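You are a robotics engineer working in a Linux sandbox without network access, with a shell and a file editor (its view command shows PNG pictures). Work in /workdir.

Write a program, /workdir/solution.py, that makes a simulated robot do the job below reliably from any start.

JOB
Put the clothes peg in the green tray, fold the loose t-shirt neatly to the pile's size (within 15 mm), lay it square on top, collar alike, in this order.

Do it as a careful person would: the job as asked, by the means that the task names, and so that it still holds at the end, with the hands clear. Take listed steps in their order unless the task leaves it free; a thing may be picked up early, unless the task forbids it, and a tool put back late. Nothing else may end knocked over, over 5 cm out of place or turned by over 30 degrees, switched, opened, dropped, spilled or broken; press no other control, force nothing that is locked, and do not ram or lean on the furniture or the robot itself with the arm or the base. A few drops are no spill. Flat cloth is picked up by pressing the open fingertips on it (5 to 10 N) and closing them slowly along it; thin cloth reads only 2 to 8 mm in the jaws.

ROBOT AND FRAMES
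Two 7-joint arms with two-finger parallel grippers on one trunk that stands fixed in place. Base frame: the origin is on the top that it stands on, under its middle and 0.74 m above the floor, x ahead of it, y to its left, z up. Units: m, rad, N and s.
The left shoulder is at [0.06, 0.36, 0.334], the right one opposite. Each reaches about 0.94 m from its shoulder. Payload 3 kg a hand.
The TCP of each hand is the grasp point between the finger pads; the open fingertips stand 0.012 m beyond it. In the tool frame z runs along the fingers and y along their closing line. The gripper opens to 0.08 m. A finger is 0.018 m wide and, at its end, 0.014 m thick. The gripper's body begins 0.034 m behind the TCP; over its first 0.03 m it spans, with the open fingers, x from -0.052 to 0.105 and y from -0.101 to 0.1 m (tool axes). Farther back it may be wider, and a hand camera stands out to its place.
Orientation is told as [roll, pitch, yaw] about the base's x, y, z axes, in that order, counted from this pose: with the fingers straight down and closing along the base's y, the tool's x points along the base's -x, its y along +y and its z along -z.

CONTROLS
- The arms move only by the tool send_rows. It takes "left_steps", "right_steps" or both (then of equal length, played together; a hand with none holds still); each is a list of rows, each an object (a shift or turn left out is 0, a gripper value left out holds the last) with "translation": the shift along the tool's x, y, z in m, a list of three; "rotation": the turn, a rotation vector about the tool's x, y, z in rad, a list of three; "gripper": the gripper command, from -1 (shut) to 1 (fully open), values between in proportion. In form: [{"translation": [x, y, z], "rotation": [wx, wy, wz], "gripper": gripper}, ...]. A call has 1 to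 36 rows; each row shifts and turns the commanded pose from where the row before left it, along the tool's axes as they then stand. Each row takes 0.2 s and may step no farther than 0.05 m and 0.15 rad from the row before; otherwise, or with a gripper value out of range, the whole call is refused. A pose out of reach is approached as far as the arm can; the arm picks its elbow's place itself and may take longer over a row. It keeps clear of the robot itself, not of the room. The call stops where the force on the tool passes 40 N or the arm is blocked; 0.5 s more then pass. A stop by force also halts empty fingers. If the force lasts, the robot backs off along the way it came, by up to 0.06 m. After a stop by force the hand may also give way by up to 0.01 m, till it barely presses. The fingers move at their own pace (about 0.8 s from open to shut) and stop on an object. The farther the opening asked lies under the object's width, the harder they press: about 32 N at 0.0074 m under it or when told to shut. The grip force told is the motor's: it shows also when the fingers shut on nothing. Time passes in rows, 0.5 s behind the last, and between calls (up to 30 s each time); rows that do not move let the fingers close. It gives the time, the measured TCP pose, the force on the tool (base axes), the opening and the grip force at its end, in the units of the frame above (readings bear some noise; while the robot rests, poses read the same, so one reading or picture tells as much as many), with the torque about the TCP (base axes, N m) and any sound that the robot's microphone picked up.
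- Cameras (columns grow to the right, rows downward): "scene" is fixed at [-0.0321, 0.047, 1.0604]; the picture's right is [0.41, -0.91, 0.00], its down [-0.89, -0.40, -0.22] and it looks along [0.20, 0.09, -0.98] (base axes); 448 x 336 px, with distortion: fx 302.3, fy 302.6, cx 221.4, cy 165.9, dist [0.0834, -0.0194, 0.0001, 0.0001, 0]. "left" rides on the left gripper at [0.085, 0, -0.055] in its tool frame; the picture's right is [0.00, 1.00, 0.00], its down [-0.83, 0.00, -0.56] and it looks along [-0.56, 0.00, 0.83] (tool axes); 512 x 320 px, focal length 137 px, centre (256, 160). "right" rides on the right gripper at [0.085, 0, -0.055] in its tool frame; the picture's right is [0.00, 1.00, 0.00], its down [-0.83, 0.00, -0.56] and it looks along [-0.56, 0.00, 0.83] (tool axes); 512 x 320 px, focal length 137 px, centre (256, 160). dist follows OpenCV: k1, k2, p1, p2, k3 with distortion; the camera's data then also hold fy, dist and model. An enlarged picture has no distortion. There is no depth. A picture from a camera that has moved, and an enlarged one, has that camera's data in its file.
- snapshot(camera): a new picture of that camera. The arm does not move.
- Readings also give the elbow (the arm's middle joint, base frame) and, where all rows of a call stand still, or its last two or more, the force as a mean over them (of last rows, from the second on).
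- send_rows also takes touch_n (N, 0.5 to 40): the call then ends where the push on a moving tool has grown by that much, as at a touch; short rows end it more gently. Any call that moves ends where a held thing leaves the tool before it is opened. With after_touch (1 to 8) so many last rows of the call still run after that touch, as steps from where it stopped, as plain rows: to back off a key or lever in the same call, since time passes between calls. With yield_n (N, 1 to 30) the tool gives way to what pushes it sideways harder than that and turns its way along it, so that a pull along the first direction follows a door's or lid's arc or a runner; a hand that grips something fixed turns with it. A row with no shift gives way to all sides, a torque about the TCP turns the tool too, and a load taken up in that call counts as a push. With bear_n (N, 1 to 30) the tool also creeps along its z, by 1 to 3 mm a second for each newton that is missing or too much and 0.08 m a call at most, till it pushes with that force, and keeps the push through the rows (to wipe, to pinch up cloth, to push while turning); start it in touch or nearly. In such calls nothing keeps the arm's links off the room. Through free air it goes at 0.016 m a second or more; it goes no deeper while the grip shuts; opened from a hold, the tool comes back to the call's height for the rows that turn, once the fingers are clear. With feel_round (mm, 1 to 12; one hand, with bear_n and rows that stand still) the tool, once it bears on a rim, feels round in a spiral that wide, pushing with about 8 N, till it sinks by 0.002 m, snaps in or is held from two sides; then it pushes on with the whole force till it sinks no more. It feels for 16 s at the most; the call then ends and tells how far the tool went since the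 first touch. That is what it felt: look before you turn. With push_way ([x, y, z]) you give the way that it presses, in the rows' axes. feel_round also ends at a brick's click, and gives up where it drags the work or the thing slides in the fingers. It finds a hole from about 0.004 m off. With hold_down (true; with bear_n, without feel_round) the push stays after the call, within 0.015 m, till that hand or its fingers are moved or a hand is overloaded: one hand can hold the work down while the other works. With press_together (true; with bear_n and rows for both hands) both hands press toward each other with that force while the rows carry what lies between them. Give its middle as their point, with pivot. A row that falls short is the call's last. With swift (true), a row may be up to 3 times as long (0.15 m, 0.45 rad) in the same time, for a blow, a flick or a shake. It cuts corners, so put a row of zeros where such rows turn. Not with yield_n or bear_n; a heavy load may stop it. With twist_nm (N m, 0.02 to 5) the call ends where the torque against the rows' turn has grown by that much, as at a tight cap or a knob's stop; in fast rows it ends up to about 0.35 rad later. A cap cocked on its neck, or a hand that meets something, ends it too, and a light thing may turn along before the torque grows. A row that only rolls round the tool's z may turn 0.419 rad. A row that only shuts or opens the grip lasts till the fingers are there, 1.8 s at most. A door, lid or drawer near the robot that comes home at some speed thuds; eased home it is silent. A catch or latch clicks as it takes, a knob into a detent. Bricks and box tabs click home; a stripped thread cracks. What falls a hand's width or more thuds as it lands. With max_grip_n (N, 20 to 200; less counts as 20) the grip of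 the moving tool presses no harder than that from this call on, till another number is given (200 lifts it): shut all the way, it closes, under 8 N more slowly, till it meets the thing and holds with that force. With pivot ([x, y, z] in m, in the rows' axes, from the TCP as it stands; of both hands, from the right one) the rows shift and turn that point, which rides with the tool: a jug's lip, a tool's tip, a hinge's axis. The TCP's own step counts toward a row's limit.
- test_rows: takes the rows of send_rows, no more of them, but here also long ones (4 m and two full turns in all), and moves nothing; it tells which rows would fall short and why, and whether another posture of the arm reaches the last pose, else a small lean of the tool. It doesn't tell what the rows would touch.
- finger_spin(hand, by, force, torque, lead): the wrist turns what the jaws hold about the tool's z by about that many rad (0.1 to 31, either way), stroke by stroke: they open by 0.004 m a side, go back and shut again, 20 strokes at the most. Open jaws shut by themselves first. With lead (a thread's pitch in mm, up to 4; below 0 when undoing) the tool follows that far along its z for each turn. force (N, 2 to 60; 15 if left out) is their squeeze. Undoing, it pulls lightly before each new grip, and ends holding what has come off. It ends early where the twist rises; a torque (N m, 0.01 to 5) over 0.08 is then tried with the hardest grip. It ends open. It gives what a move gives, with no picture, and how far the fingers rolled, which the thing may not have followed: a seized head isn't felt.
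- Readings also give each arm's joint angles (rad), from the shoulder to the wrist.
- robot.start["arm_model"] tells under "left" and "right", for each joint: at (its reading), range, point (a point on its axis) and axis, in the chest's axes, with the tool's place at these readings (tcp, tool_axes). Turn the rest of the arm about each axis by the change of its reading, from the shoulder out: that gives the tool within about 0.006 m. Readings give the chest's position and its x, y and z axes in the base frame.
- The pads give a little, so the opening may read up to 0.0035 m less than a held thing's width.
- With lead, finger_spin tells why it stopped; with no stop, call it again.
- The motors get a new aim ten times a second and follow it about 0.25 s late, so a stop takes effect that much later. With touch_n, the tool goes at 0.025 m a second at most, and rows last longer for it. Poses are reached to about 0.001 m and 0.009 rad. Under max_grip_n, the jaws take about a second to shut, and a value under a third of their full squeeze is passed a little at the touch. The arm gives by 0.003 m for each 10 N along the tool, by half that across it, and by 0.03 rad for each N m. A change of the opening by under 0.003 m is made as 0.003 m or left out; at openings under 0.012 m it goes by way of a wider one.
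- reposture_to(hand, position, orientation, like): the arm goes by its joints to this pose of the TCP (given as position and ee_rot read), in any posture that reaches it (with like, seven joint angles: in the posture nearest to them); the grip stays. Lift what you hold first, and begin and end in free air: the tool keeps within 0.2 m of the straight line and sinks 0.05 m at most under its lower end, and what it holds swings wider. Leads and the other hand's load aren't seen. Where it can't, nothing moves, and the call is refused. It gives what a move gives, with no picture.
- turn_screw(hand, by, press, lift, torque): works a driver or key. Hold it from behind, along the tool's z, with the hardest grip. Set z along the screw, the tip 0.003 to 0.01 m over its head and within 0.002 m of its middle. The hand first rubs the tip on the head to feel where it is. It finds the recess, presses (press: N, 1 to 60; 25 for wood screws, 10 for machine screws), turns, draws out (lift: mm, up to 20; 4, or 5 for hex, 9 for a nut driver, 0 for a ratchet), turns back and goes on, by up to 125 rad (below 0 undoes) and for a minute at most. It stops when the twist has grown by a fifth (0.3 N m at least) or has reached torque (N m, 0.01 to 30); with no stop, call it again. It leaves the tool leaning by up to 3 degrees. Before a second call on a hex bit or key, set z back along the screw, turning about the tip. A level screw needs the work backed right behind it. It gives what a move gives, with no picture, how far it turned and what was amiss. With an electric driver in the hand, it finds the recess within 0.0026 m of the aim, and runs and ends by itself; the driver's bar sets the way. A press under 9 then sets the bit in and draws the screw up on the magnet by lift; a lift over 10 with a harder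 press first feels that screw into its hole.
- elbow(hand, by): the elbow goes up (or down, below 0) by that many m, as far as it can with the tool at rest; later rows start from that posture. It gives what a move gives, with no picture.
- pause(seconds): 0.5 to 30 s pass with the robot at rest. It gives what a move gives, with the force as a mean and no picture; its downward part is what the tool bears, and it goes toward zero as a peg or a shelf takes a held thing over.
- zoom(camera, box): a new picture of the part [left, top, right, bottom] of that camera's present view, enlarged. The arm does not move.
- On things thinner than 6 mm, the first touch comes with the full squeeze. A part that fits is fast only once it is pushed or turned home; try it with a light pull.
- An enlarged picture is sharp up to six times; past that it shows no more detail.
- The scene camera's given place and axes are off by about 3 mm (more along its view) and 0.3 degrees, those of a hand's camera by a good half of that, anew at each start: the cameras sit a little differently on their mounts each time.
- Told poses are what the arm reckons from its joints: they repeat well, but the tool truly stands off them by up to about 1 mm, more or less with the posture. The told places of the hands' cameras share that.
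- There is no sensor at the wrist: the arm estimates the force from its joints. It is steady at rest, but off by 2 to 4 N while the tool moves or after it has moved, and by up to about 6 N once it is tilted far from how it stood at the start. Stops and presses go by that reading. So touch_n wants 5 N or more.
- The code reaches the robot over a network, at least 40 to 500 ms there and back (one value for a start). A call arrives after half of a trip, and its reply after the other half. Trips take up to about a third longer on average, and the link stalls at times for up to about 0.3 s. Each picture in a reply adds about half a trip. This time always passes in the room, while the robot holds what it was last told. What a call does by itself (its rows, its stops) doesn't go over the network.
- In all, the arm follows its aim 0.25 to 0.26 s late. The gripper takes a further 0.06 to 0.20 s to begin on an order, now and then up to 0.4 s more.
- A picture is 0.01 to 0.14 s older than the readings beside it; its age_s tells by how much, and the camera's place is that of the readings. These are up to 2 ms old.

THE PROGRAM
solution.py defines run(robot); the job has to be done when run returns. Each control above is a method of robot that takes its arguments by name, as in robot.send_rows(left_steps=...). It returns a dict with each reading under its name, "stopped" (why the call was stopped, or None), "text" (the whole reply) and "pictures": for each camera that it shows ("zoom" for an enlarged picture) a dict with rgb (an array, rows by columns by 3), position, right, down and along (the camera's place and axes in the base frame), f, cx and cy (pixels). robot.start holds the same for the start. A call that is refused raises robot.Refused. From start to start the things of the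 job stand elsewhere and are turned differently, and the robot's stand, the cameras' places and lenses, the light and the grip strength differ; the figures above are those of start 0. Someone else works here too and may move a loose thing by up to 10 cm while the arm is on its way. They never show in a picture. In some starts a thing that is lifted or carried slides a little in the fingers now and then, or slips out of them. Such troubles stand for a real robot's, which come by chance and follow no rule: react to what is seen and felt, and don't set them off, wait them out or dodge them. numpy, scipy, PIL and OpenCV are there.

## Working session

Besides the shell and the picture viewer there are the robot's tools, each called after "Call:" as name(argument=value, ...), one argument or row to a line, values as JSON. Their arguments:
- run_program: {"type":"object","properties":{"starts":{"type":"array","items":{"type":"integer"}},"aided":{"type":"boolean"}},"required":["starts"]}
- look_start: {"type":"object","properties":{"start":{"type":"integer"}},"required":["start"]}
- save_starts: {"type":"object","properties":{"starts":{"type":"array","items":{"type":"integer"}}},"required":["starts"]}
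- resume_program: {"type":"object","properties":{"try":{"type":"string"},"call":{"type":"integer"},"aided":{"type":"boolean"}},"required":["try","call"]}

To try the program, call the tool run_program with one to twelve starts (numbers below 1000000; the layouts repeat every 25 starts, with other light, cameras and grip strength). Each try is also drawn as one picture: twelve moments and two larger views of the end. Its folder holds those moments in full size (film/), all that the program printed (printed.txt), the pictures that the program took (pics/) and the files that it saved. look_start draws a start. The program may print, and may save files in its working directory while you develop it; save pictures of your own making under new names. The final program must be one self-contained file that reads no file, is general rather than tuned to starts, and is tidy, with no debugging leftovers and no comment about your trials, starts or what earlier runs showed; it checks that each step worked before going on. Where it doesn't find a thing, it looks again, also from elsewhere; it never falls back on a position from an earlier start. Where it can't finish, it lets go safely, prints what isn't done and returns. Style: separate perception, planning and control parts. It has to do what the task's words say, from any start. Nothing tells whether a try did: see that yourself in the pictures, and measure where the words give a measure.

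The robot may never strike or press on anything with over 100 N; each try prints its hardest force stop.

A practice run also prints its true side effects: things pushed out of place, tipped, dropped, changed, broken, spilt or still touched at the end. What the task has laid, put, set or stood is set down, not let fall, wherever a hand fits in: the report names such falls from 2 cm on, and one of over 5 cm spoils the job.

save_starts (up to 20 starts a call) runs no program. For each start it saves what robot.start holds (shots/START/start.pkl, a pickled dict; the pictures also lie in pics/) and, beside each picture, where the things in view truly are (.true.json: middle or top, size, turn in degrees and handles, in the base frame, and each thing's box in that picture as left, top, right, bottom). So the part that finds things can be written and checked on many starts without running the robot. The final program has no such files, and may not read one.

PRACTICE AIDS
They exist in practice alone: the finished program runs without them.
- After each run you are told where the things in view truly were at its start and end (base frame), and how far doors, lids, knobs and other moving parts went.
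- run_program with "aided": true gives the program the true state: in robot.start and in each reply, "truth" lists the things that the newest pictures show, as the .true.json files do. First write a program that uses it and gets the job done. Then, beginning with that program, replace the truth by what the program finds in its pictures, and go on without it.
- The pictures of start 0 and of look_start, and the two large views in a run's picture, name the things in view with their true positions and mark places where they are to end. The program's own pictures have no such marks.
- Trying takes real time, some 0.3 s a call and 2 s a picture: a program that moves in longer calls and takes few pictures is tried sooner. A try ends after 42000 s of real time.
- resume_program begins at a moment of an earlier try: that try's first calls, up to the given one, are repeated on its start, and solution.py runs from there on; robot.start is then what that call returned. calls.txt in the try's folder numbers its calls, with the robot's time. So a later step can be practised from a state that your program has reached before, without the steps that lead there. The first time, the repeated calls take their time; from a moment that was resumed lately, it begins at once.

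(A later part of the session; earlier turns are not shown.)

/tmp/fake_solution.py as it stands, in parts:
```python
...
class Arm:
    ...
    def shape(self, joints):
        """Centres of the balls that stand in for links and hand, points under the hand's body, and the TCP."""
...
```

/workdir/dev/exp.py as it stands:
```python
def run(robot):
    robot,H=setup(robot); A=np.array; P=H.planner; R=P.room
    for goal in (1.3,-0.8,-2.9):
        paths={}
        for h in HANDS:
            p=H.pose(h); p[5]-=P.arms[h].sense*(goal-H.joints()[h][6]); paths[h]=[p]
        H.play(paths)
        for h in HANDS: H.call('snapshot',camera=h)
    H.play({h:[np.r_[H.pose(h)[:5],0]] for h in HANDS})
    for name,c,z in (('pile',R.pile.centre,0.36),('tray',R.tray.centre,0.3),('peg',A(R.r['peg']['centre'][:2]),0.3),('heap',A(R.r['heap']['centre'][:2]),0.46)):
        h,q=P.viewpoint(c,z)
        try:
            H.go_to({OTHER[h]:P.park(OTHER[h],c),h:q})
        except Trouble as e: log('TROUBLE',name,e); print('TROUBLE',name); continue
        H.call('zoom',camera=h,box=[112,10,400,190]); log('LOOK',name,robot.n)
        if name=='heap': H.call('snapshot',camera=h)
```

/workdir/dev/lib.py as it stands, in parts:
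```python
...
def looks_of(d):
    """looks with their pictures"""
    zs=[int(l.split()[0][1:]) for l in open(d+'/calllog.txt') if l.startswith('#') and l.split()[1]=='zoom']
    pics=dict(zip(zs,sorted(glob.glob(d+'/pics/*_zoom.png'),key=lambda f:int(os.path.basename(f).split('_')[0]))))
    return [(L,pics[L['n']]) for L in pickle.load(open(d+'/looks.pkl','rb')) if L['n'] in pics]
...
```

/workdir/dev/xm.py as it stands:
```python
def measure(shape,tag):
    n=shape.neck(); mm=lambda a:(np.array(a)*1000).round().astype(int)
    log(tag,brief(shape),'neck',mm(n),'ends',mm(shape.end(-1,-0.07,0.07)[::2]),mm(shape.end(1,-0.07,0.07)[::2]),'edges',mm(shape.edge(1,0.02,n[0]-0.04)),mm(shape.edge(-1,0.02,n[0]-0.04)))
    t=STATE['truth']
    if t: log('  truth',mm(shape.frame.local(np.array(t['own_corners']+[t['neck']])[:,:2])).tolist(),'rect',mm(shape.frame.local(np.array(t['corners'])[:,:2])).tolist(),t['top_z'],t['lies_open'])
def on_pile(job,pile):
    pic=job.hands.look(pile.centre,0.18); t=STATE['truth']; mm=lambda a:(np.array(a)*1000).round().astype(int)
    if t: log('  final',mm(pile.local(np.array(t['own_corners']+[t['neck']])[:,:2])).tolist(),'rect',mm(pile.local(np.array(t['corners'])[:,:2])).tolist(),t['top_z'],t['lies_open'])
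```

View /tmp/folds.png

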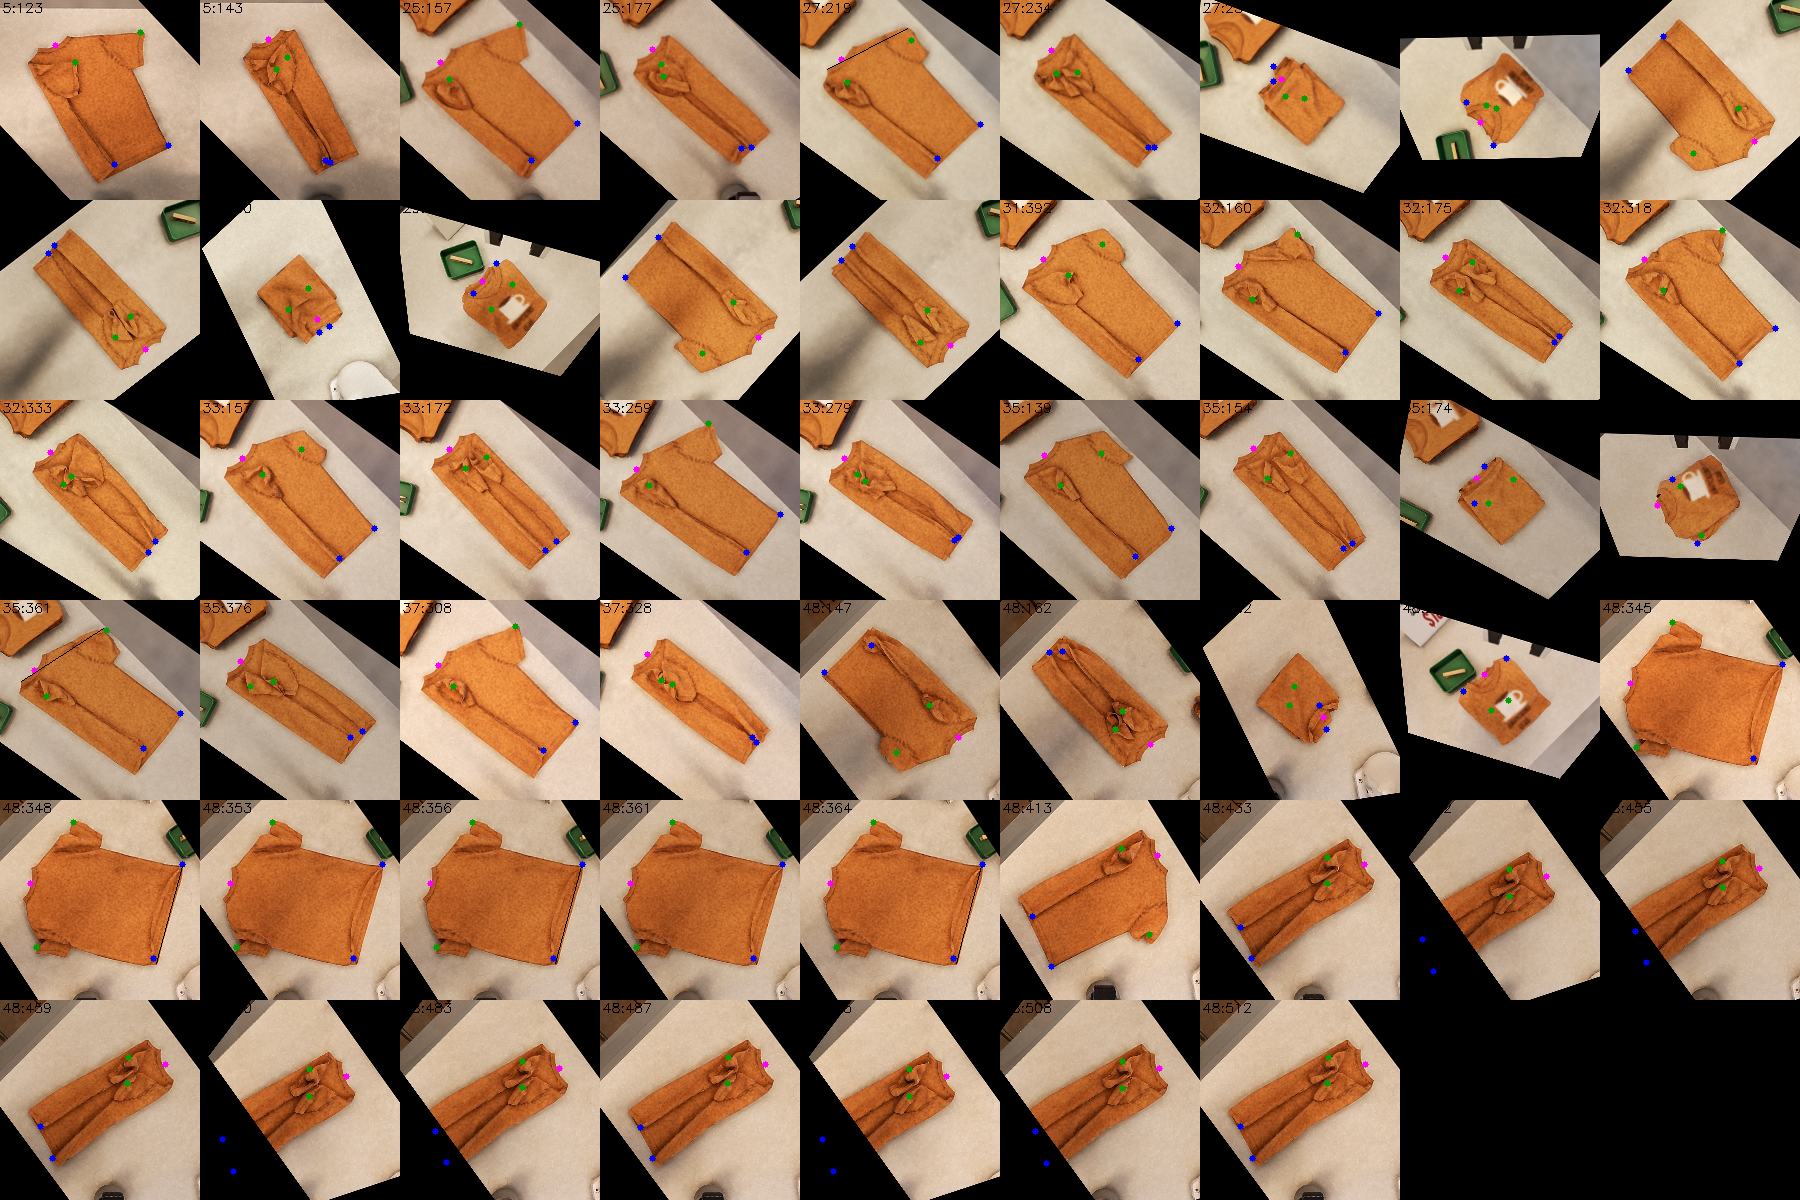

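View /tmp/t.png

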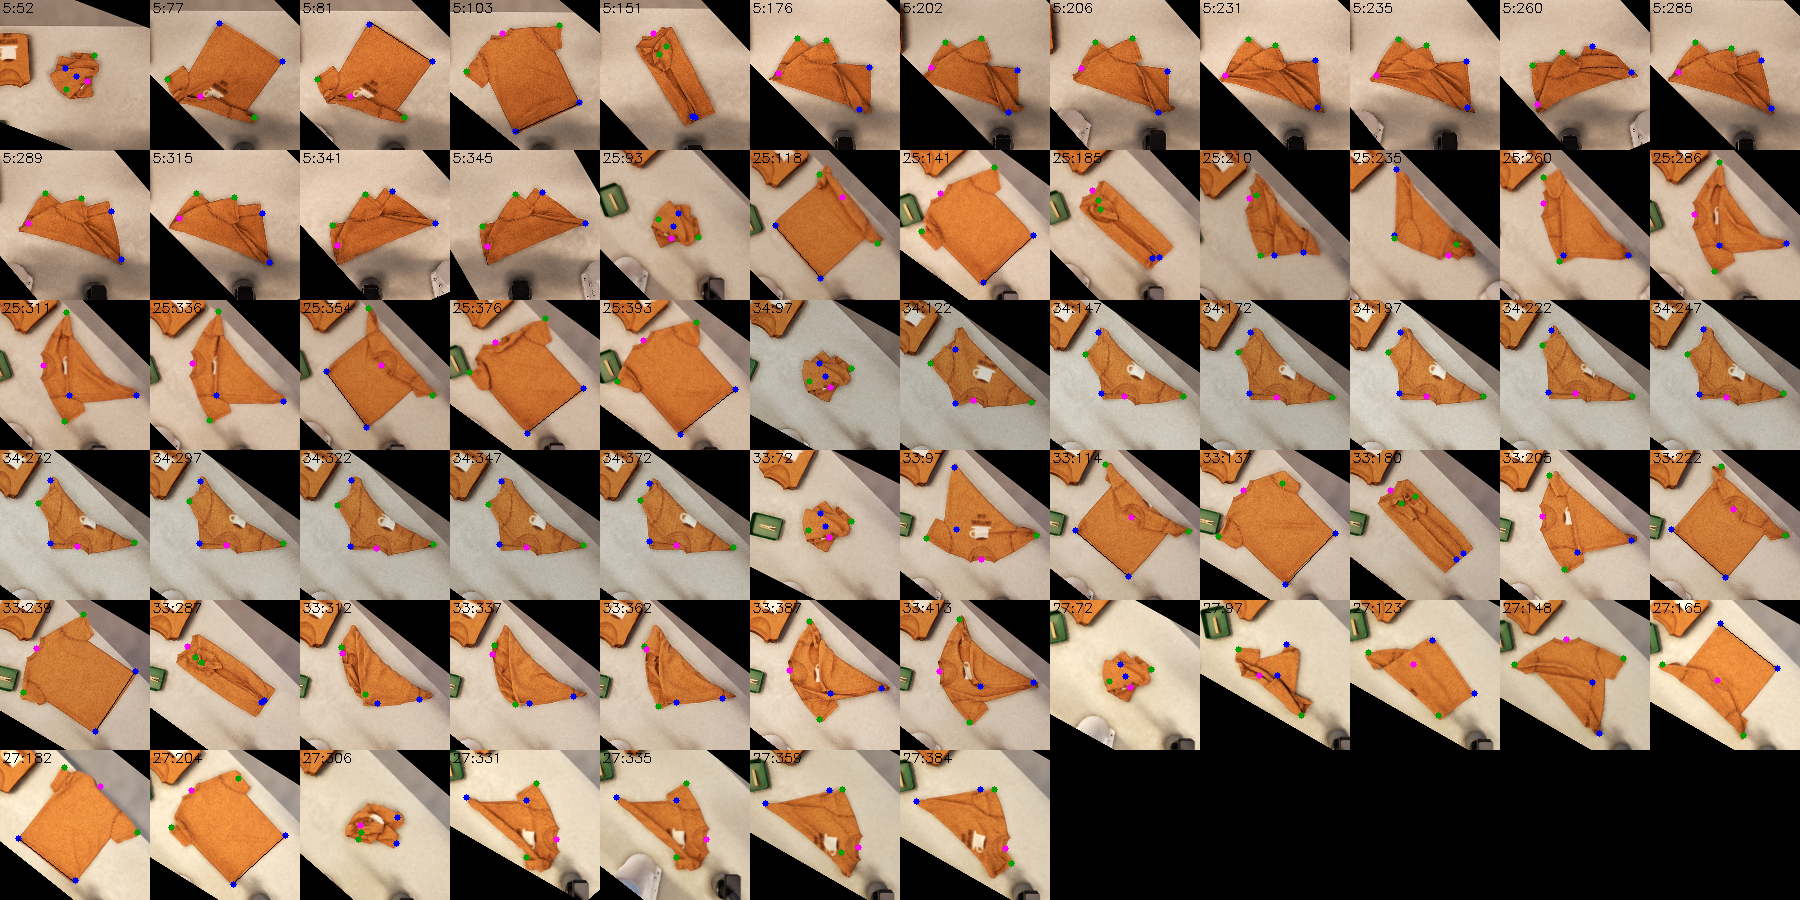

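```bash
cd /workdir/dev; cat lib.py; grep -h TRUTH ../runs/051_start29/calllog.txt | sed -n '22p' | cut -c1-900; ls ../runs/051_start29 ../runs/051_start29/pics | head -30; which gcc g++ cc clang; python3 -c "import numba" ; python3 -c "import mujoco"
```

```text
import sys,time,glob,os; sys.path.insert(0,'/workdir/dev')
exec(''.join(open(f).read() for f in sorted(glob.glob('/workdir/src/[1-7]0_*.py'))))
from util import topview,loadpic,grid,pickle,json
from truthroom import truth_room
np.set_printoptions(precision=3,suppress=True,linewidth=200)
def true_room(n):
    r=truth_room(n); a=heading(r['along'])
    table=Box(r['along']*(r['s0']+r['s1'])/2+r['back']*(r['front_t']+r['back_t']+0.015)/2,a,(r['s1']-r['s0'],r['back_t']+0.015-r['front_t']))
    return Room(table,Box(r['pile']['centre'][:2],math.radians(r['pile']['yaw']+90),(0.229,0.189),0.042),Box(r['tray']['centre'][:2],math.radians(r['tray']['yaw']),(0.13,0.10),0.028),[Box(r['sign'],a,(0.21,0.117),0.134)])
def load_arms(n):
    m=pickle.load(open(f'/workdir/shots/{n%25}/start.pkl','rb'))['arm_model']
    return {h:Arm(h,m[h],np.array([0,0,0.334])) for h in HANDS}
def room_of(L):
    b={k:Box(**v) for k,v in L['boxes'].items()}; room=Room(b['table'],b['pile_home'],b['tray'],[Box(**v) for v in L['others']]); room.pile=b['pile']; return room
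def looks_of(d):
    """looks with their pictures"""
    zs=[int(l.split()[0][1:]) for l in open(d+'/calllog.txt') if l.startswith('#') and l.split()[1]=='zoom']
    pics=dict(zip(zs,sorted(glob.glob(d+'/pics/*_zoom.png'),key=lambda f:int(os.path.basename(f).split('_')[0]))))
    return [(L,pics[L['n']]) for L in pickle.load(open(d+'/looks.pkl','rb')) if L['n'] in pics]
def tile(L,f,half=0.33,N=220,mark=None,centre=None,text=''):
    p=loadpic(f); c=find_cloth(p,L['spot'],room_of(L),L['z']); cx,cy=centre if centre is not None else c.centre; res=2*half/N
    im=np.ascontiguousarray(topview(p,cx-half,cx+half,cy-half,cy+half,res,L['z'])[:N,:N,::-1]); px=lambda q:(int((cy+half-q[1])/res),int((cx+half-q[0])/res))
    t=L['truth']
    if t:
        for q,col in zip(t['own_corners']+[t['neck']],[(255,0,0)]*2+[(0,160,0)]*2+[(255,0,255)]): cv2.circle(im,px(q),3,col,-1)
    if mark: mark(im,px,c)
    cv2.putText(im,f"{f.split('start')[1].split('/')[0]}:{L['n']} {text}",(2,12),0,0.45,(0,0,0),1); return im
class Map:
    def __init__(s,room,text,k=280):
        s.k=k; s.im=np.full((int(1.15*k),int(1.6*k),3),120,'u1'); s.poly(room.table.corners(),(235,235,235),True)
        for b,c in [(room.pile_home,(0,120,255)),(room.tray,(0,160,0))]+[(o,(60,60,60)) for o in room.others]: s.poly(b.corners(),c)
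        s.dot(room.pile_home.world([0.1,0]),0.01,(0,120,255))
        for p,r in [(POST_FOOT,POST_RADIUS)]+[(b,BASE_RADIUS) for b in SHOULDER.values()]: s.dot(p,r,(0,0,0))
        cv2.putText(s.im,text,(3,15),0,0.5,(0,0,255),1)
    def px(s,p): p=np.asarray(p); return np.stack([(0.8-p[...,1])*s.k,(1.0-p[...,0])*s.k],-1).round().astype('i4')
    def poly(s,p,c,fill=False): cv2.fillPoly(s.im,[s.px(p)],c) if fill else cv2.polylines(s.im,[s.px(p)],True,c,1)
    def dot(s,p,r,c): cv2.circle(s.im,tuple(map(int,s.px(p))),max(1,int(r*s.k)),c,-1)
    def shirt(s,f,c,E=None): E=SHIRT_EDGE[:8] if E is None else E; s.poly(f.world(np.r_[E,E[::-1]*[1,-1]]),c)
exec('def why'+open('/workdir/dev/hooks.py').read().split('def why')[1].split('def _r(')[0])
def parked_room(n):
    room=true_room(n); room.pile=moved(room.pile,parking_spot(room,no_cloth)); return room
def tell(P,move,part=slice(None)):
    paths,slack=move.in_full(); r,sp=P.route({},{h:p[part] for h,p in paths.items()},slack[part],move.twist); return f'{sp:.3f} '+why(P,{},r)
    TRUTH {'name': 'orange t-shirt', 'centre': [0.48, -0.501, 0.056], 'corners': [[0.474, -0.368, 0.057], [0.354, -0.505, 0.057], [0.477, -0.617, 0.057], [0.615, -0.501, 0.063]], 'top_z': 0.078, 'own_corners': [[0.513, -0.402, 0.048], [0.604, -0.469, 0.048], [0.54, -0.517, 0.061], [0.465, -0.454, 0.051]], 'lies_open': 0.25, 'neck': [0.55, -0.429, 0.05]}
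../runs/051_start29:
calllog.txt
calls.txt
film
film.png
log.txt
looks.pkl
pics
printed.txt
solution.py

../runs/051_start29/pics:
000_left.json
000_left.png
000_right.json
000_right.png
000_scene.json
000_scene.png
002_left.json
002_left.png
005_left.json
005_left.png
007_left.json
007_left.png
010_right.json
010_right.png
013_right.json
013_right.png
015_right.json
015_right.pngwhich: no gcc in (/usr/local/sbin:/usr/local/bin:/usr/sbin:/usr/bin:/sbin:/bin)
which: no g++ in (/usr/local/sbin:/usr/local/bin:/usr/sbin:/usr/bin:/sbin:/bin)
which: no cc in (/usr/local/sbin:/usr/local/bin:/usr/sbin:/usr/bin:/sbin:/bin)
which: no clang in (/usr/local/sbin:/usr/local/bin:/usr/sbin:/usr/bin:/sbin:/bin)
Traceback (most recent call last):
  File "<string>", line 1, in <module>
    import numba
ModuleNotFoundError: No module named 'numba'
```

```bash
cd /workdir/dev; cat > /tmp/v.py <<'E'
import sys,glob,cv2,numpy as np
T=[]
for a in sys.argv[1:]:
    r,s,n=a.split(':'); f=glob.glob(f'/workdir/runs/{r}_start{s}/pics/{int(n):03d}_*.png')[0]; im=cv2.imread(f); k=480/max(im.shape[:2]); im=cv2.resize(im,None,fx=k,fy=k,interpolation=cv2.INTER_AREA); c=np.zeros((480,480,3),'u1'); c[:im.shape[0],:im.shape[1]]=im; cv2.putText(c,a,(3,14),0,0.5,(0,0,0),1); T.append(c)
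W=min(4,len(T)); T+=[T[0]*0]*(-len(T)%W)
cv2.imwrite('/tmp/t.png',np.vstack([np.hstack(T[i:i+W]) for i in range(0,len(T),W)]))
E
cp /tmp/v.py raw.py; ls ../runs/051_start29/pics/*.png | wc -l; python3 - <<'E'
from lib import *
for s in (27,29,35,48):
    print(s,[(L['n'],L['stage'],os.path.basename(f)) for L,f in looks_of(f'/workdir/runs/051_start{s}') if L['stage'] in('fold','stack')][:4])
E
```

```text
75
27 [(219, 'fold', '258_zoom.png'), (234, 'fold', '274_zoom.png'), (254, 'fold', '298_zoom.png'), (289, 'stack', '336_zoom.png')]
29 [(145, 'fold', '182_zoom.png'), (160, 'fold', '198_zoom.png'), (180, 'fold', '220_zoom.png'), (223, 'stack', '267_zoom.png')]
35 [(139, 'fold', '169_zoom.png'), (154, 'fold', '185_zoom.png'), (174, 'fold', '207_zoom.png'), (199, 'stack', '235_zoom.png')]
48 [(147, 'fold', '183_zoom.png'), (162, 'fold', '199_zoom.png'), (182, 'fold', '221_zoom.png'), (233, 'stack', '275_zoom.png')]
```

View /tmp/t.png

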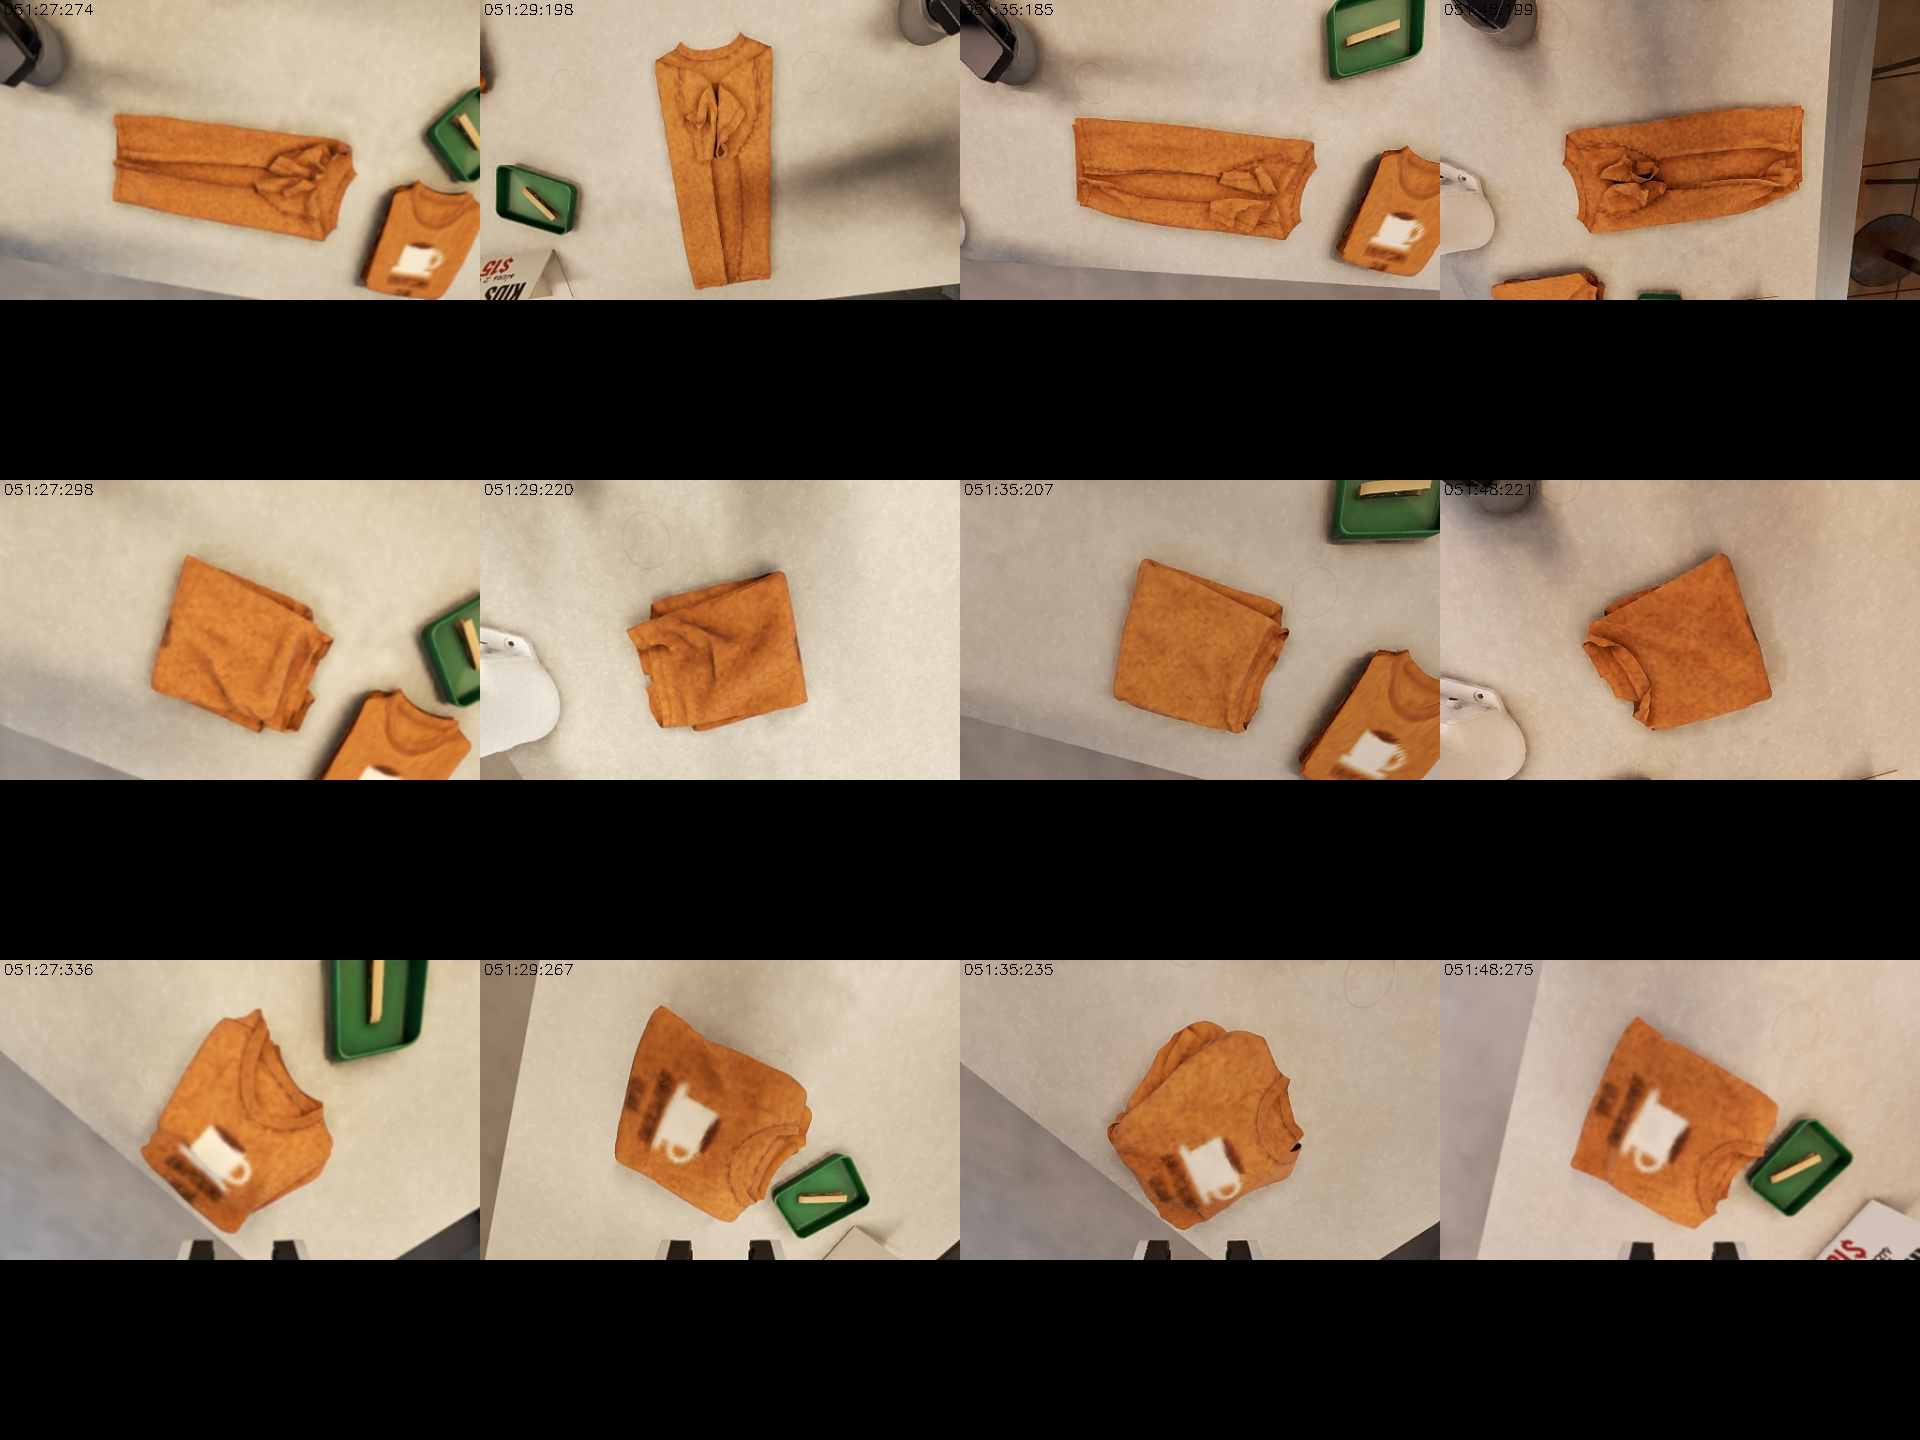

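```bash
cd /workdir; ls runs | sed 's/_start.*//' | uniq | tr '\n' ' '; grep -il 'shoulders' runs/0[0-3]*/solution.py | sed 's/_start.*//' | uniq | tr '\n' ' '; echo; wc -l dev/exp.py dev/expB.py dev/x1.py dev/xm.py; cat dev/expB.py | head -60; cat dev/x1.py; ls *.md *.txt 2>/dev/null
```

```text
004 005 006 007 008 009 010 011 012 013 014 015 016 017 018 019 020 021 022 023 024 025 026 027 028 029 030 031 044 045 046 047 048 049 050 051 runs/031 
  16 dev/exp.py
  10 dev/expB.py
   4 dev/x1.py
   8 dev/xm.py
  38 total
def run(robot):
    robot,H=setup(robot)
    t=cloth(H.call('snapshot',camera='scene')); oc=np.array(t['own_corners'])[:,:2]
    hl,hr=(oc[0],oc[1]) if oc[0,1]>oc[1,1] else (oc[1],oc[0])
    u=unit(hl-hr); n=left_of(u)
    gl,gr=hl-0.017*u+0.015*n,hr+0.017*u+0.015*n
    y=heading(u); h=dist(gl,gr)/2-0.003
    pts=[(0.42,0.25),(0.30,0.47),(0.14,0.47),(0.14,0.44),(0.50,0.10),(0.59,0.025)]
    op(H,{'left':[pose(gl,0.015,y)]+[pose((x,h+0.02),z,1.57) for x,z in pts],'right':[pose(gr,0.015,y)]+[pose((x,-h+0.02),z,1.57) for x,z in pts]},[PINCHING,ALOFT,ALOFT,ALOFT,ALOFT,LOW,SETTING_DOWN],cuts=[4])
    look(H,(0.38,0.02))
def experiment(job):
    restore(job,'/workdir/runs/049_start31',124); job.workplace=Workplace(job.planner)
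    cloth=job.see_shirt(); job.attempt(job.fold_and_stack,spread_shape(cloth,cloth.hem()),0.03)
    job.hands.look(job.room.pile.centre,0.22,highest=0.4); job.work_spot=None
```

```bash
cd /workdir; cat src/40_arm.py
```

```text
# ================================================================ planning: arms

HAND_BALLS = np.array([(0.0, 0.0, -0.075, 0.055), (0.0, 0.065, -0.07, 0.042), (0.0, -0.065, -0.07, 0.042),
                       (0.08, 0.0, -0.065, 0.032), (0.0, 0.0, -0.14, 0.055), (0.0, 0.0, -0.22, 0.06)])
# Balls along the links: the joint they belong to, how far back along the link, how far inward along its axis, radius.
LINK_BALLS = np.array([(1, 0.0, 0.07, 0.06), (1, 0.0, -0.07, 0.06), (1, -0.12, 0.0, 0.058), (1, -0.23, 0.0, 0.058),
                       (3, 0.0, 0.056, 0.058), (3, 0.0, -0.056, 0.058), (5, 0.29, 0.0, 0.06), (5, 0.2, 0.04, 0.052),
                       (5, 0.1, 0.085, 0.042), (5, 0.0, 0.075, 0.055), (5, 0.0, 0.0, 0.055)])
BALL_RADII, LINKS = np.r_[LINK_BALLS[:, 3], HAND_BALLS[:, 3]], len(LINK_BALLS)
HAND_UNDERSIDE = np.array([(0.02, 0.1, -0.036), (-0.02, 0.1, -0.036), (0.02, -0.1, -0.036), (-0.02, -0.1, -0.036),
                           (-0.052, 0.0, -0.036), (0.105, 0.02, -0.038), (0.105, -0.02, -0.038)])
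POST_FOOT, POST_RADIUS, POST_LEAN, BASE_RADIUS = np.array([0.0, 0.0]), 0.045, 0.23, 0.085
COMFORT = 0.03

PINCHING = (0.0, 0.5, 0.2)
SETTING_DOWN = (0.25, 0.5, 0.35)
LOW = (0.45, 0.7, 0.5)
LEANING = (0.35, 0.7, 0.4)
ALOFT = (0.8, 0.9, 0.7)
RIGID = (0.0, 0.0, 0.0)


class Arm:
    """Kinematics of one arm, for many postures at once, and the least-motion rule by which it follows rows."""

    def __init__(self, hand, model, chest):
        self.sense = -1 if hand == "left" else 1
        self.shoulder = SHOULDER[hand]
        self.zero = np.array(model["at"])
        self.limits = np.array(model["range"])
        self.points = np.array(model["point"]) + chest
        self.axes = unit(model["axis"])
        self.skew = np.cross(np.eye(3), self.axes[:, None])
        self.tcp = np.array(model["tcp"]) + chest
        self.tool = np.array(model["tool_axes"]).T

    def forward(self, joints):
        """Points on the joints' axes, these axes, the TCP and the tool's axes."""
        change = (joints - self.zero)[..., None, None]
        steps = np.eye(3) + np.sin(change) * self.skew + (1 - np.cos(change)) * (self.skew @ self.skew)
        turn, shift, points, axes = np.eye(3), np.zeros(joints.shape[:-1] + (3,)), [], []
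        for i in range(7):
            points.append(turn @ self.points[i] + shift)
            turn = turn @ steps[..., i, :, :]
            axes.append(turn @ self.axes[i])
            shift = points[i] - turn @ self.points[i]
        return np.stack(points, -2), np.stack(axes, -2), turn @ self.tcp + shift, turn @ self.tool

    def follow(self, joints, position, goal_axes, rounds=2):
        for _ in range(rounds):
            points, axes, tcp, tool = self.forward(joints)
            jacobian = np.concatenate([np.cross(axes, tcp[..., None, :] - points), axes], -1)
            error = np.concatenate([position - tcp, np.cross(tool, goal_axes, axis=-2).sum(-1) / 2], -1)
            step = np.linalg.solve(jacobian.swapaxes(-1, -2) @ jacobian + 1e-4 * np.eye(6), error[..., None])
            step = (jacobian @ step)[..., 0]
            joints = joints + step / np.maximum(np.abs(step).max(-1, keepdims=True) / 0.4, 1)
        return joints

    def posture(self, poses):
        """Joint angles for these poses with the elbow up."""
        bearing = heading(poses[..., :2] - self.shoulder)
        joints = np.zeros(poses.shape[:-1] + (7,)) + [0, 0, 0, 2.1, 0, 1.04, 0]
        joints[..., 0], joints[..., 6] = self.sense * bearing, self.sense * (bearing - poses[..., 5])
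        return self.follow(joints, poses[..., :3], tool_axes(poses[..., 3:]), rounds=7)

    def easy_posture(self, poses):
        """The same with the wrist wound the better way."""
        middle = heading(poses[..., :2] - self.shoulder)[..., None] + 0.78 * self.sense
        return self.posture(np.concatenate([poses[..., :5], middle + wrap(poses[..., 5:] - middle)], -1))

    def pose_at(self, joints):
        _, _, tcp, tool = self.forward(joints)
        angles = Rotation.from_matrix(tool @ FINGERS_DOWN).as_euler("xyz")
        return np.r_[tcp, angles[:2], self.yaw_of(joints, angles[2])]

    def yaw_of(self, joints, yaw):
        """The yaw counted through as the wrist's joints have turned."""
        rough = self.sense * (joints[0] + joints[2] - joints[6] - joints[4] * math.cos(joints[5]))
        return rough + wrap(yaw - rough)

    def shape(self, joints):
        """Centres of the balls that stand in for links and hand, points under the hand's body, and the TCP."""
        points, axes, tcp, tool = self.forward(joints)
        joint, back, inward = LINK_BALLS[:, 0].astype(int), LINK_BALLS[:, 1:2], LINK_BALLS[:, 2:3]
        links = points[..., joint, :] + self.sense * (inward * axes[..., joint, :] - back * axes[..., np.minimum(joint + 1, 4), :])
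        on_tool = lambda local: tcp[..., None, :] + local @ tool.swapaxes(-1, -2)
        return np.concatenate([links, on_tool(HAND_BALLS[:, :3])], -2), on_tool(HAND_UNDERSIDE), tcp


def tip_rise(pitch):
    """How much higher a leaning hand has to be for its fingertips to stand as low as an upright one's."""
    return 0.009 * abs(math.sin(pitch)) - 0.012 * (1 - math.cos(pitch))


def cut(waypoints, counts):
    """Divides each leg of waypoints (..., n, 6) into that many equal steps; the first waypoint stays."""
    at = np.r_[0, np.concatenate([i + np.arange(1, n + 1) / n for i, n in enumerate(counts)] or [[]])]
    weights = np.maximum(1 - np.abs(at[:, None] - np.arange(waypoints.shape[-2])), 0)
    return weights @ waypoints


def steps_needed(paths, step, turn):
    legs = np.abs(np.diff(np.stack(list(paths)), axis=1))
    need = np.maximum(np.linalg.norm(legs[..., :3], axis=-1) / step, np.linalg.norm(legs[..., 3:], axis=-1) / turn)
    return np.maximum(np.ceil(need.max(0) - 0.01), 1).astype(int)


def likely_lean(hand, paths):
    """A first guess at the roll and pitch by which a hand reaches far out or close in, and avoids the other one."""
    path = paths[hand]
    out = path[:, :2] - SHOULDER[hand]
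    lean = unit(out) * np.interp(dist(out, 0), (0.18, 0.33, 0.74, 0.9), (-0.55, 0, 0, 0.75))[:, None]
    if len(paths) == 2:
        across = paths[OTHER[hand]][:, :2] - path[:, :2]
        lean += unit(across) * np.interp(dist(across, 0), (0.1, 0.22), (0.3, 0))[:, None]
    ahead = direction(path[:, 5])
    return np.stack([(lean * left_of(ahead)).sum(-1), -(lean * ahead).sum(-1)], -1)


class ArmPlanner:
    """Chooses how the hands lean and turn along given paths so that the arms stay clear of everything."""

    def __init__(self, arms, room):
        self.arms, self.room = arms, room
        self.random = np.random.default_rng(0)

    def room_spare(self, hand, joints, balls, underside):
        """Room to spare (m) between one arm and the things around it, one figure per kind of thing."""
        limits, flat, z = self.arms[hand].limits, balls[..., :2], balls[..., 2]
        column = lambda centre, top: np.hypot(dist(flat, centre), np.maximum(z - top, 0)) - BALL_RADII
        before_limit = np.minimum(joints - limits[:, 0], limits[:, 1] - joints) - 0.055
        spare = [self.room.wall_gap(flat) - BALL_RADII - 0.028,
                 column(POST_FOOT, 0.1) - 0.034,
                 np.hypot(flat[..., 0] + POST_LEAN * (z - 0.11), flat[..., 1]) - BALL_RADII - 0.036,
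                 column(SHOULDER[OTHER[hand]], 0.3) - BASE_RADIUS - 0.018,
                 column(SHOULDER[hand], 0.34)[..., LINKS - 2:] - BASE_RADIUS - 0.022,
                 z[..., :LINKS] - BALL_RADII[:LINKS] - 0.05,
                 2 * (underside[..., 2] - 0.018),
                 np.minimum(0.2 * before_limit, 0.6 * before_limit)]
        for thing in self.room.things():
            spare.append(np.maximum(thing.gap(underside[..., :2]) - 0.02, 4 * (underside[..., 2] - thing.height - 0.004)))
            if thing.height > 0.08:
                spare.append(np.hypot(np.maximum(thing.gap(flat), 0), np.maximum(z - thing.height, 0)) - BALL_RADII - 0.02)
        return np.stack([s.min(-1) for s in spare], -1)

    def spare(self, joints, goals=None):
        """Room to spare for postures of both arms; a TCP short of its goal counts as lack of room."""
        balls, parts = {}, []
        for hand in joints:
            balls[hand], underside, tcp = self.arms[hand].shape(joints[hand])
            if goals is None or hand in goals:
                parts.append(self.room_spare(hand, joints[hand], balls[hand], underside))
            if goals and hand in goals:
                short = dist(tcp, goals[hand])[..., None]
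                parts.append(np.maximum(2 * COMFORT - 15 * short, 0.008 - 2 * short))
        if len(balls) == 2:
            a, b = balls.values()
            squares = (a * a).sum(-1)[..., None] + (b * b).sum(-1)[..., None, :] - 2 * a @ b.swapaxes(-1, -2)
            gaps = np.sqrt(np.maximum(squares, 0)) - BALL_RADII[:, None] - BALL_RADII
            parts.append(gaps.min((-1, -2))[..., None] - 0.012)
        shape = np.broadcast_shapes(*[p.shape[:-1] for p in parts])
        return np.concatenate([np.broadcast_to(p, shape + p.shape[-1:]) for p in parts], -1)

    def rehearse(self, joints, tracks):
        """Room to spare along tracks (tries, steps, 6). An arm without joints starts with its elbow up."""
        trails = {hand: q for hand, q in joints.items() if hand not in tracks}
        for hand, track in tracks.items():
            arm, axes, trail = self.arms[hand], tool_axes(track[..., 3:]), []
            q = np.tile(joints[hand], (len(track), 1)) if hand in joints else arm.posture(track[:, 0])
            for i in range(track.shape[1]):
                q = arm.follow(q, track[:, i, :3], axes[:, i])
                trail.append(q)
            trails[hand] = np.stack(trail, 1)
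        return self.spare(trails, {hand: track[..., :3] for hand, track in tracks.items()})

    def route(self, joints, paths, slack, twist=0.0, either_way=True):
        """Bends the waypoints' angles within slack, and turns each hand by up to twist over its whole path.

        With either_way, a hand without joints may also be half a turn round.
        Returns the waypoints and the least room to spare along them."""
        paths = {hand: np.array(path, float) for hand, path in paths.items()}
        slack, counts = np.array([*slack, (0, 0, twist)], float), steps_needed(paths.values(), 0.07, 0.35)
        options = []
        for hand, path in paths.items():
            turned = path[:, 5] - heading(path[:, :2] - SHOULDER[hand])
            middle = round((0.78 * self.arms[hand].sense - turned.mean()) / math.pi - 0.5)
            options.append([0] if hand in joints else [m for m in (middle, middle + 1) if either_way or m % 2 == 0])
        turns = np.repeat(list(itertools.product(*options)), 2, axis=0)
        bends, weights = np.zeros(turns.shape + slack.shape), np.r_[np.ones(len(slack) - 1), 0.4 * len(slack)][:, None]
        for i, hand in enumerate(paths):
            guess = (likely_lean(hand, paths) - paths[hand][:, 3:5]) / np.maximum(slack[:-1, :2], 1e-3) * (slack[:-1, :2] > 0)
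            bends[::2, i, :-1, :2] = np.clip(guess, -1, 1) * (1 - 2 * (turns[::2, i, None, None] % 2))
        for generation in itertools.count():
            tries = {hand: np.tile(path, (len(turns), 1, 1)) for hand, path in paths.items()}
            for i, hand in enumerate(paths):
                tries[hand][..., 3:5] *= 1 - 2 * (turns[:, i, None, None] % 2)
                tries[hand][..., 3:] += bends[:, i, :-1] * slack[:-1] + bends[:, i, -1:] * slack[-1]
                tries[hand][..., 5] += math.pi * turns[:, i, None]
            spare = self.rehearse(joints, {hand: cut(t, counts) for hand, t in tries.items()})
            lack = np.maximum(1 - spare / COMFORT, 0) ** 2 + 4 * np.maximum(0.2 - spare / COMFORT, 0) ** 2
            cost = lack.max(1).sum(-1) + lack.mean(1).sum(-1) + 0.6 * (weights * bends ** 2).sum((1, 3)).mean(-1)
            order = np.argsort(cost)[:12]
            least = float(spare[order[0]].min())
            hopeless = least < -0.1 + 0.004 * generation and generation >= 4
            if cost[order[0]] < 0.15 or not slack.any() or hopeless or generation >= (8 if least > 0.008 else 18):
                return {hand: t[order[0]] for hand, t in tries.items()}, least
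            parents = order[(self.random.random((72, len(paths))) ** 2 * len(order)).astype(int)]
            columns = np.arange(len(paths))
            noise = self.random.normal(size=(72, len(paths)) + slack.shape)
            noise[:, :, :-1] = ndimage.gaussian_filter1d(noise[:, :, :-1], 0.8, axis=2) + 0.5 * self.random.normal(
                size=noise[:, :, :1].shape)
            spread = 0.7 * 0.86 ** generation * self.random.random((72, len(paths), 1, 3))
            turns = np.concatenate([turns[order], turns[parents, columns]])
            bends = np.concatenate([bends[order], np.clip(0.97 * bends[parents, columns] + spread * noise, -1, 1)])

    def spare_for(self, moves, part=slice(None)):
        """The room that the best of some two-handed moves leaves over a part of its waypoints."""
        best = -1.0
        for move in moves:
            paths, slack = move.in_full()
            if best < 0.008:
                best = max(best, self.route({}, {hand: path[part] for hand, path in paths.items()}, slack[part], move.twist)[1])
        return best

    def choose(self, moves, staying=None, enough=0.008, most=12):
        """The first of the moves that has enough room, or else the one with most.

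        Returns it with its waypoints and the postures of the arms that have no part in it."""
        best = (-0.006, None)
        for move in itertools.islice(moves, most):
            paths, slack = move.in_full()
            idle = staying or {OTHER[hand]: self.park(OTHER[hand], path[1, :2], self.arms[hand].easy_posture(path))
                               for hand, path in paths.items() if OTHER[hand] not in paths}
            route, spare = self.route(idle, paths, slack, move.twist, move.either_way)
            if spare > best[0]:
                best = (spare, (move, route, idle))
            if spare > enough:
                break
        if best[1] is None:
            raise NoRoom("there is no room for the arms to make a move")
        return best[1]

    def standing_spare(self, poses):
        """Room to spare for one arm or both at each of many poses."""
        poses = {hand: np.array(some, float) for hand, some in poses.items()}
        return self.spare({hand: self.arms[hand].easy_posture(some) for hand, some in poses.items()},
                          {hand: some[..., :3] for hand, some in poses.items()}).min(-1)

    def swing_spare(self, joints, hand, goal):
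        """Least room to spare while one arm goes to a posture by its joints, leaving out tight ends."""
        trail = joints[hand] + np.linspace(0, 1, 21)[:, None] * (goal - joints[hand])
        tcp = self.arms[hand].forward(trail)[2]
        spare = self.spare({**joints, hand: trail}, {hand: tcp})
        sag = tcp[:, 2].min() - min(tcp[0, 2], tcp[-1, 2], 0.13) + 0.04
        return min(float((spare - np.minimum(spare[[0, -1]].min(0) - 0.004, 0)).min()), sag)

    def park(self, hand, spot, busy):
        """A posture that keeps the arm clear of the room and of the other arm's busy postures, and away from a spot."""
        arm = self.arms[hand]
        poses = np.array([pose(arm.shoulder + reach * direction(bearing), z, bearing)
                          for bearing in -arm.sense * np.linspace(-1.2, 2.2, 18)
                          for reach, z in ((0.42, 0.3), (0.52, 0.3), (0.33, 0.36), (0.36, 0.6))])
        postures = arm.posture(poses)
        spare = self.spare({hand: postures[:, None], OTHER[hand]: busy[None]}, {hand: poses[:, None, :3]}).min(1)
        outwards = -arm.sense * wrap(poses[:, 5] - heading(spot - arm.shoulder))
        return postures[np.argmax(60 * np.minimum(spare.min(-1), 0.02) + 15 * np.minimum(spare[:, -1], 0.1)
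                                  - np.abs(outwards - 1.45) - poses[:, 2])]

    def viewpoint(self, spot, height, hands, staying):
        """A hand and a posture in which its camera looks down on a spot, from as near that height as can be."""
        options = np.array(list(itertools.product(np.linspace(-1.5, 1.5, 7), (0.0, 0.06, 0.12), (0.0, 0.06, 0.12, 0.2, -0.06))))
        best = []
        for hand in hands:
            bearing = heading(spot - SHOULDER[hand])
            poses = np.array([pose(spot + 0.04 * direction(bearing + turn) - back * direction(bearing), height - lower,
                                   bearing + turn, pitch=0.25) for turn, lower, back in options])
            postures = self.arms[hand].posture(poses)
            spare = self.spare({**staying, hand: postures}, {hand: poses[:, :3]}).min(-1)
            cost = np.abs(options) @ [0.02, 1.5, 1.0] - 30 * np.minimum(spare, COMFORT)
            best.append((cost.min(), hand, postures[cost.argmin()]))
        return min(best, key=lambda option: option[0])[1:]

    def way_out(self, joints, hand, start, height, wanted):
        """Waypoints on which a hand rises to a height and draws back till its arm has the room wanted."""
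        shifts = np.vstack([(0, 0), *[reach * direction(np.arange(8) * math.pi / 4) for reach in (0.07, 0.15)]])
        first = raised(start, max(start[2], 0.08))
        paths = np.array([[start, first, pose(start[:2] + shift, height, start[5] + turn, lean * start[4], lean * start[3])]
                          for shift in shifts for lean in (1.0, 0.4) for turn in (0.0, 0.5, -0.5)])
        spare = self.rehearse(joints, {hand: cut(paths, [1, 5])})
        on_way = (spare - np.minimum(spare[:, :1] - 0.004, 0)).min((1, 2))
        effort = np.abs(paths[:, 2] - raised(start, height)) @ [0.08, 0.08, 0, 0.005, 0.005, 0.008]
        return paths[np.argmax(2 * np.minimum(on_way, 0.004) + np.minimum(spare[:, -1].min(-1), wanted) - effort), 1:]

    def swing_path(self, hand, start, goal):
        """The waypoints that the hand passes when its arm goes from one posture to another by the joints."""
        return [self.arms[hand].pose_at(start + share * (goal - start)) for share in np.linspace(0.125, 1, 8)]

    def detours(self, hand, posture):
        """Postures higher than this one and swung away from the other arm."""
        arm = self.arms[hand]
        at = arm.pose_at(posture)
        bearing, reach = heading(at[:2] - arm.shoulder), np.clip(dist(at[:2], arm.shoulder), 0.4, 0.6)
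        poses = np.array([pose(arm.shoulder + reach * direction(bearing - arm.sense * swing), 0.3,
                               bearing - arm.sense * swing + 0.7 * (at[5] - bearing)) for swing in (0.0, 0.5, 1.0)])
        postures = arm.posture(poses)
        return list(postures[self.spare({hand: postures}, {hand: poses[:, :3]}).min(-1) > 0])

    def transit(self, joints, goals, barred, least):
        """The shortest series of one-arm swings (hand, posture) to the goals, or None; an arm without a goal stays."""
        stops = {hand: [joints[hand]] for hand in HANDS}
        for hand, goal in goals.items():
            if np.abs(goal - joints[hand]).max() > 0.03:
                stops[hand].append(goal)
        end = tuple(len(stops[hand]) - 1 for hand in HANDS)
        for hand in goals:
            stops[hand] += [detour for stop in stops[hand] for detour in self.detours(hand, stop)]
        postures = lambda state: {hand: stops[hand][i] for hand, i in zip(HANDS, state)}
        queue, reached = [(0.0, (0, 0), ())], set()
        while queue:
            cost, state, moves = heapq.heappop(queue)
            if state in reached:
                continue
            if moves:
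                before, hand = moves[-1]
                goal = postures(state)[hand]
                if any(hand == h and np.abs(np.r_[before_q - np.r_[tuple(postures(before).values())], q - goal]).max() < 0.1
                       for h, before_q, q in barred) or self.swing_spare(postures(before), hand, goal) < least:
                    continue
            reached.add(state)
            if state == end:
                states = [before for before, _ in moves[1:]] + [state]
                return [(hand, postures(after)[hand]) for (_, hand), after in zip(moves, states)]
            for side, hand in enumerate(HANDS):
                for i, stop in enumerate(stops[hand]):
                    after = (i, state[1]) if side == 0 else (state[0], i)
                    if after not in reached:
                        length = 1 + 0.2 * np.abs(stop - stops[hand][state[side]]).max()
                        heapq.heappush(queue, (cost + length, after, moves + ((state, hand),)))
        return None
```

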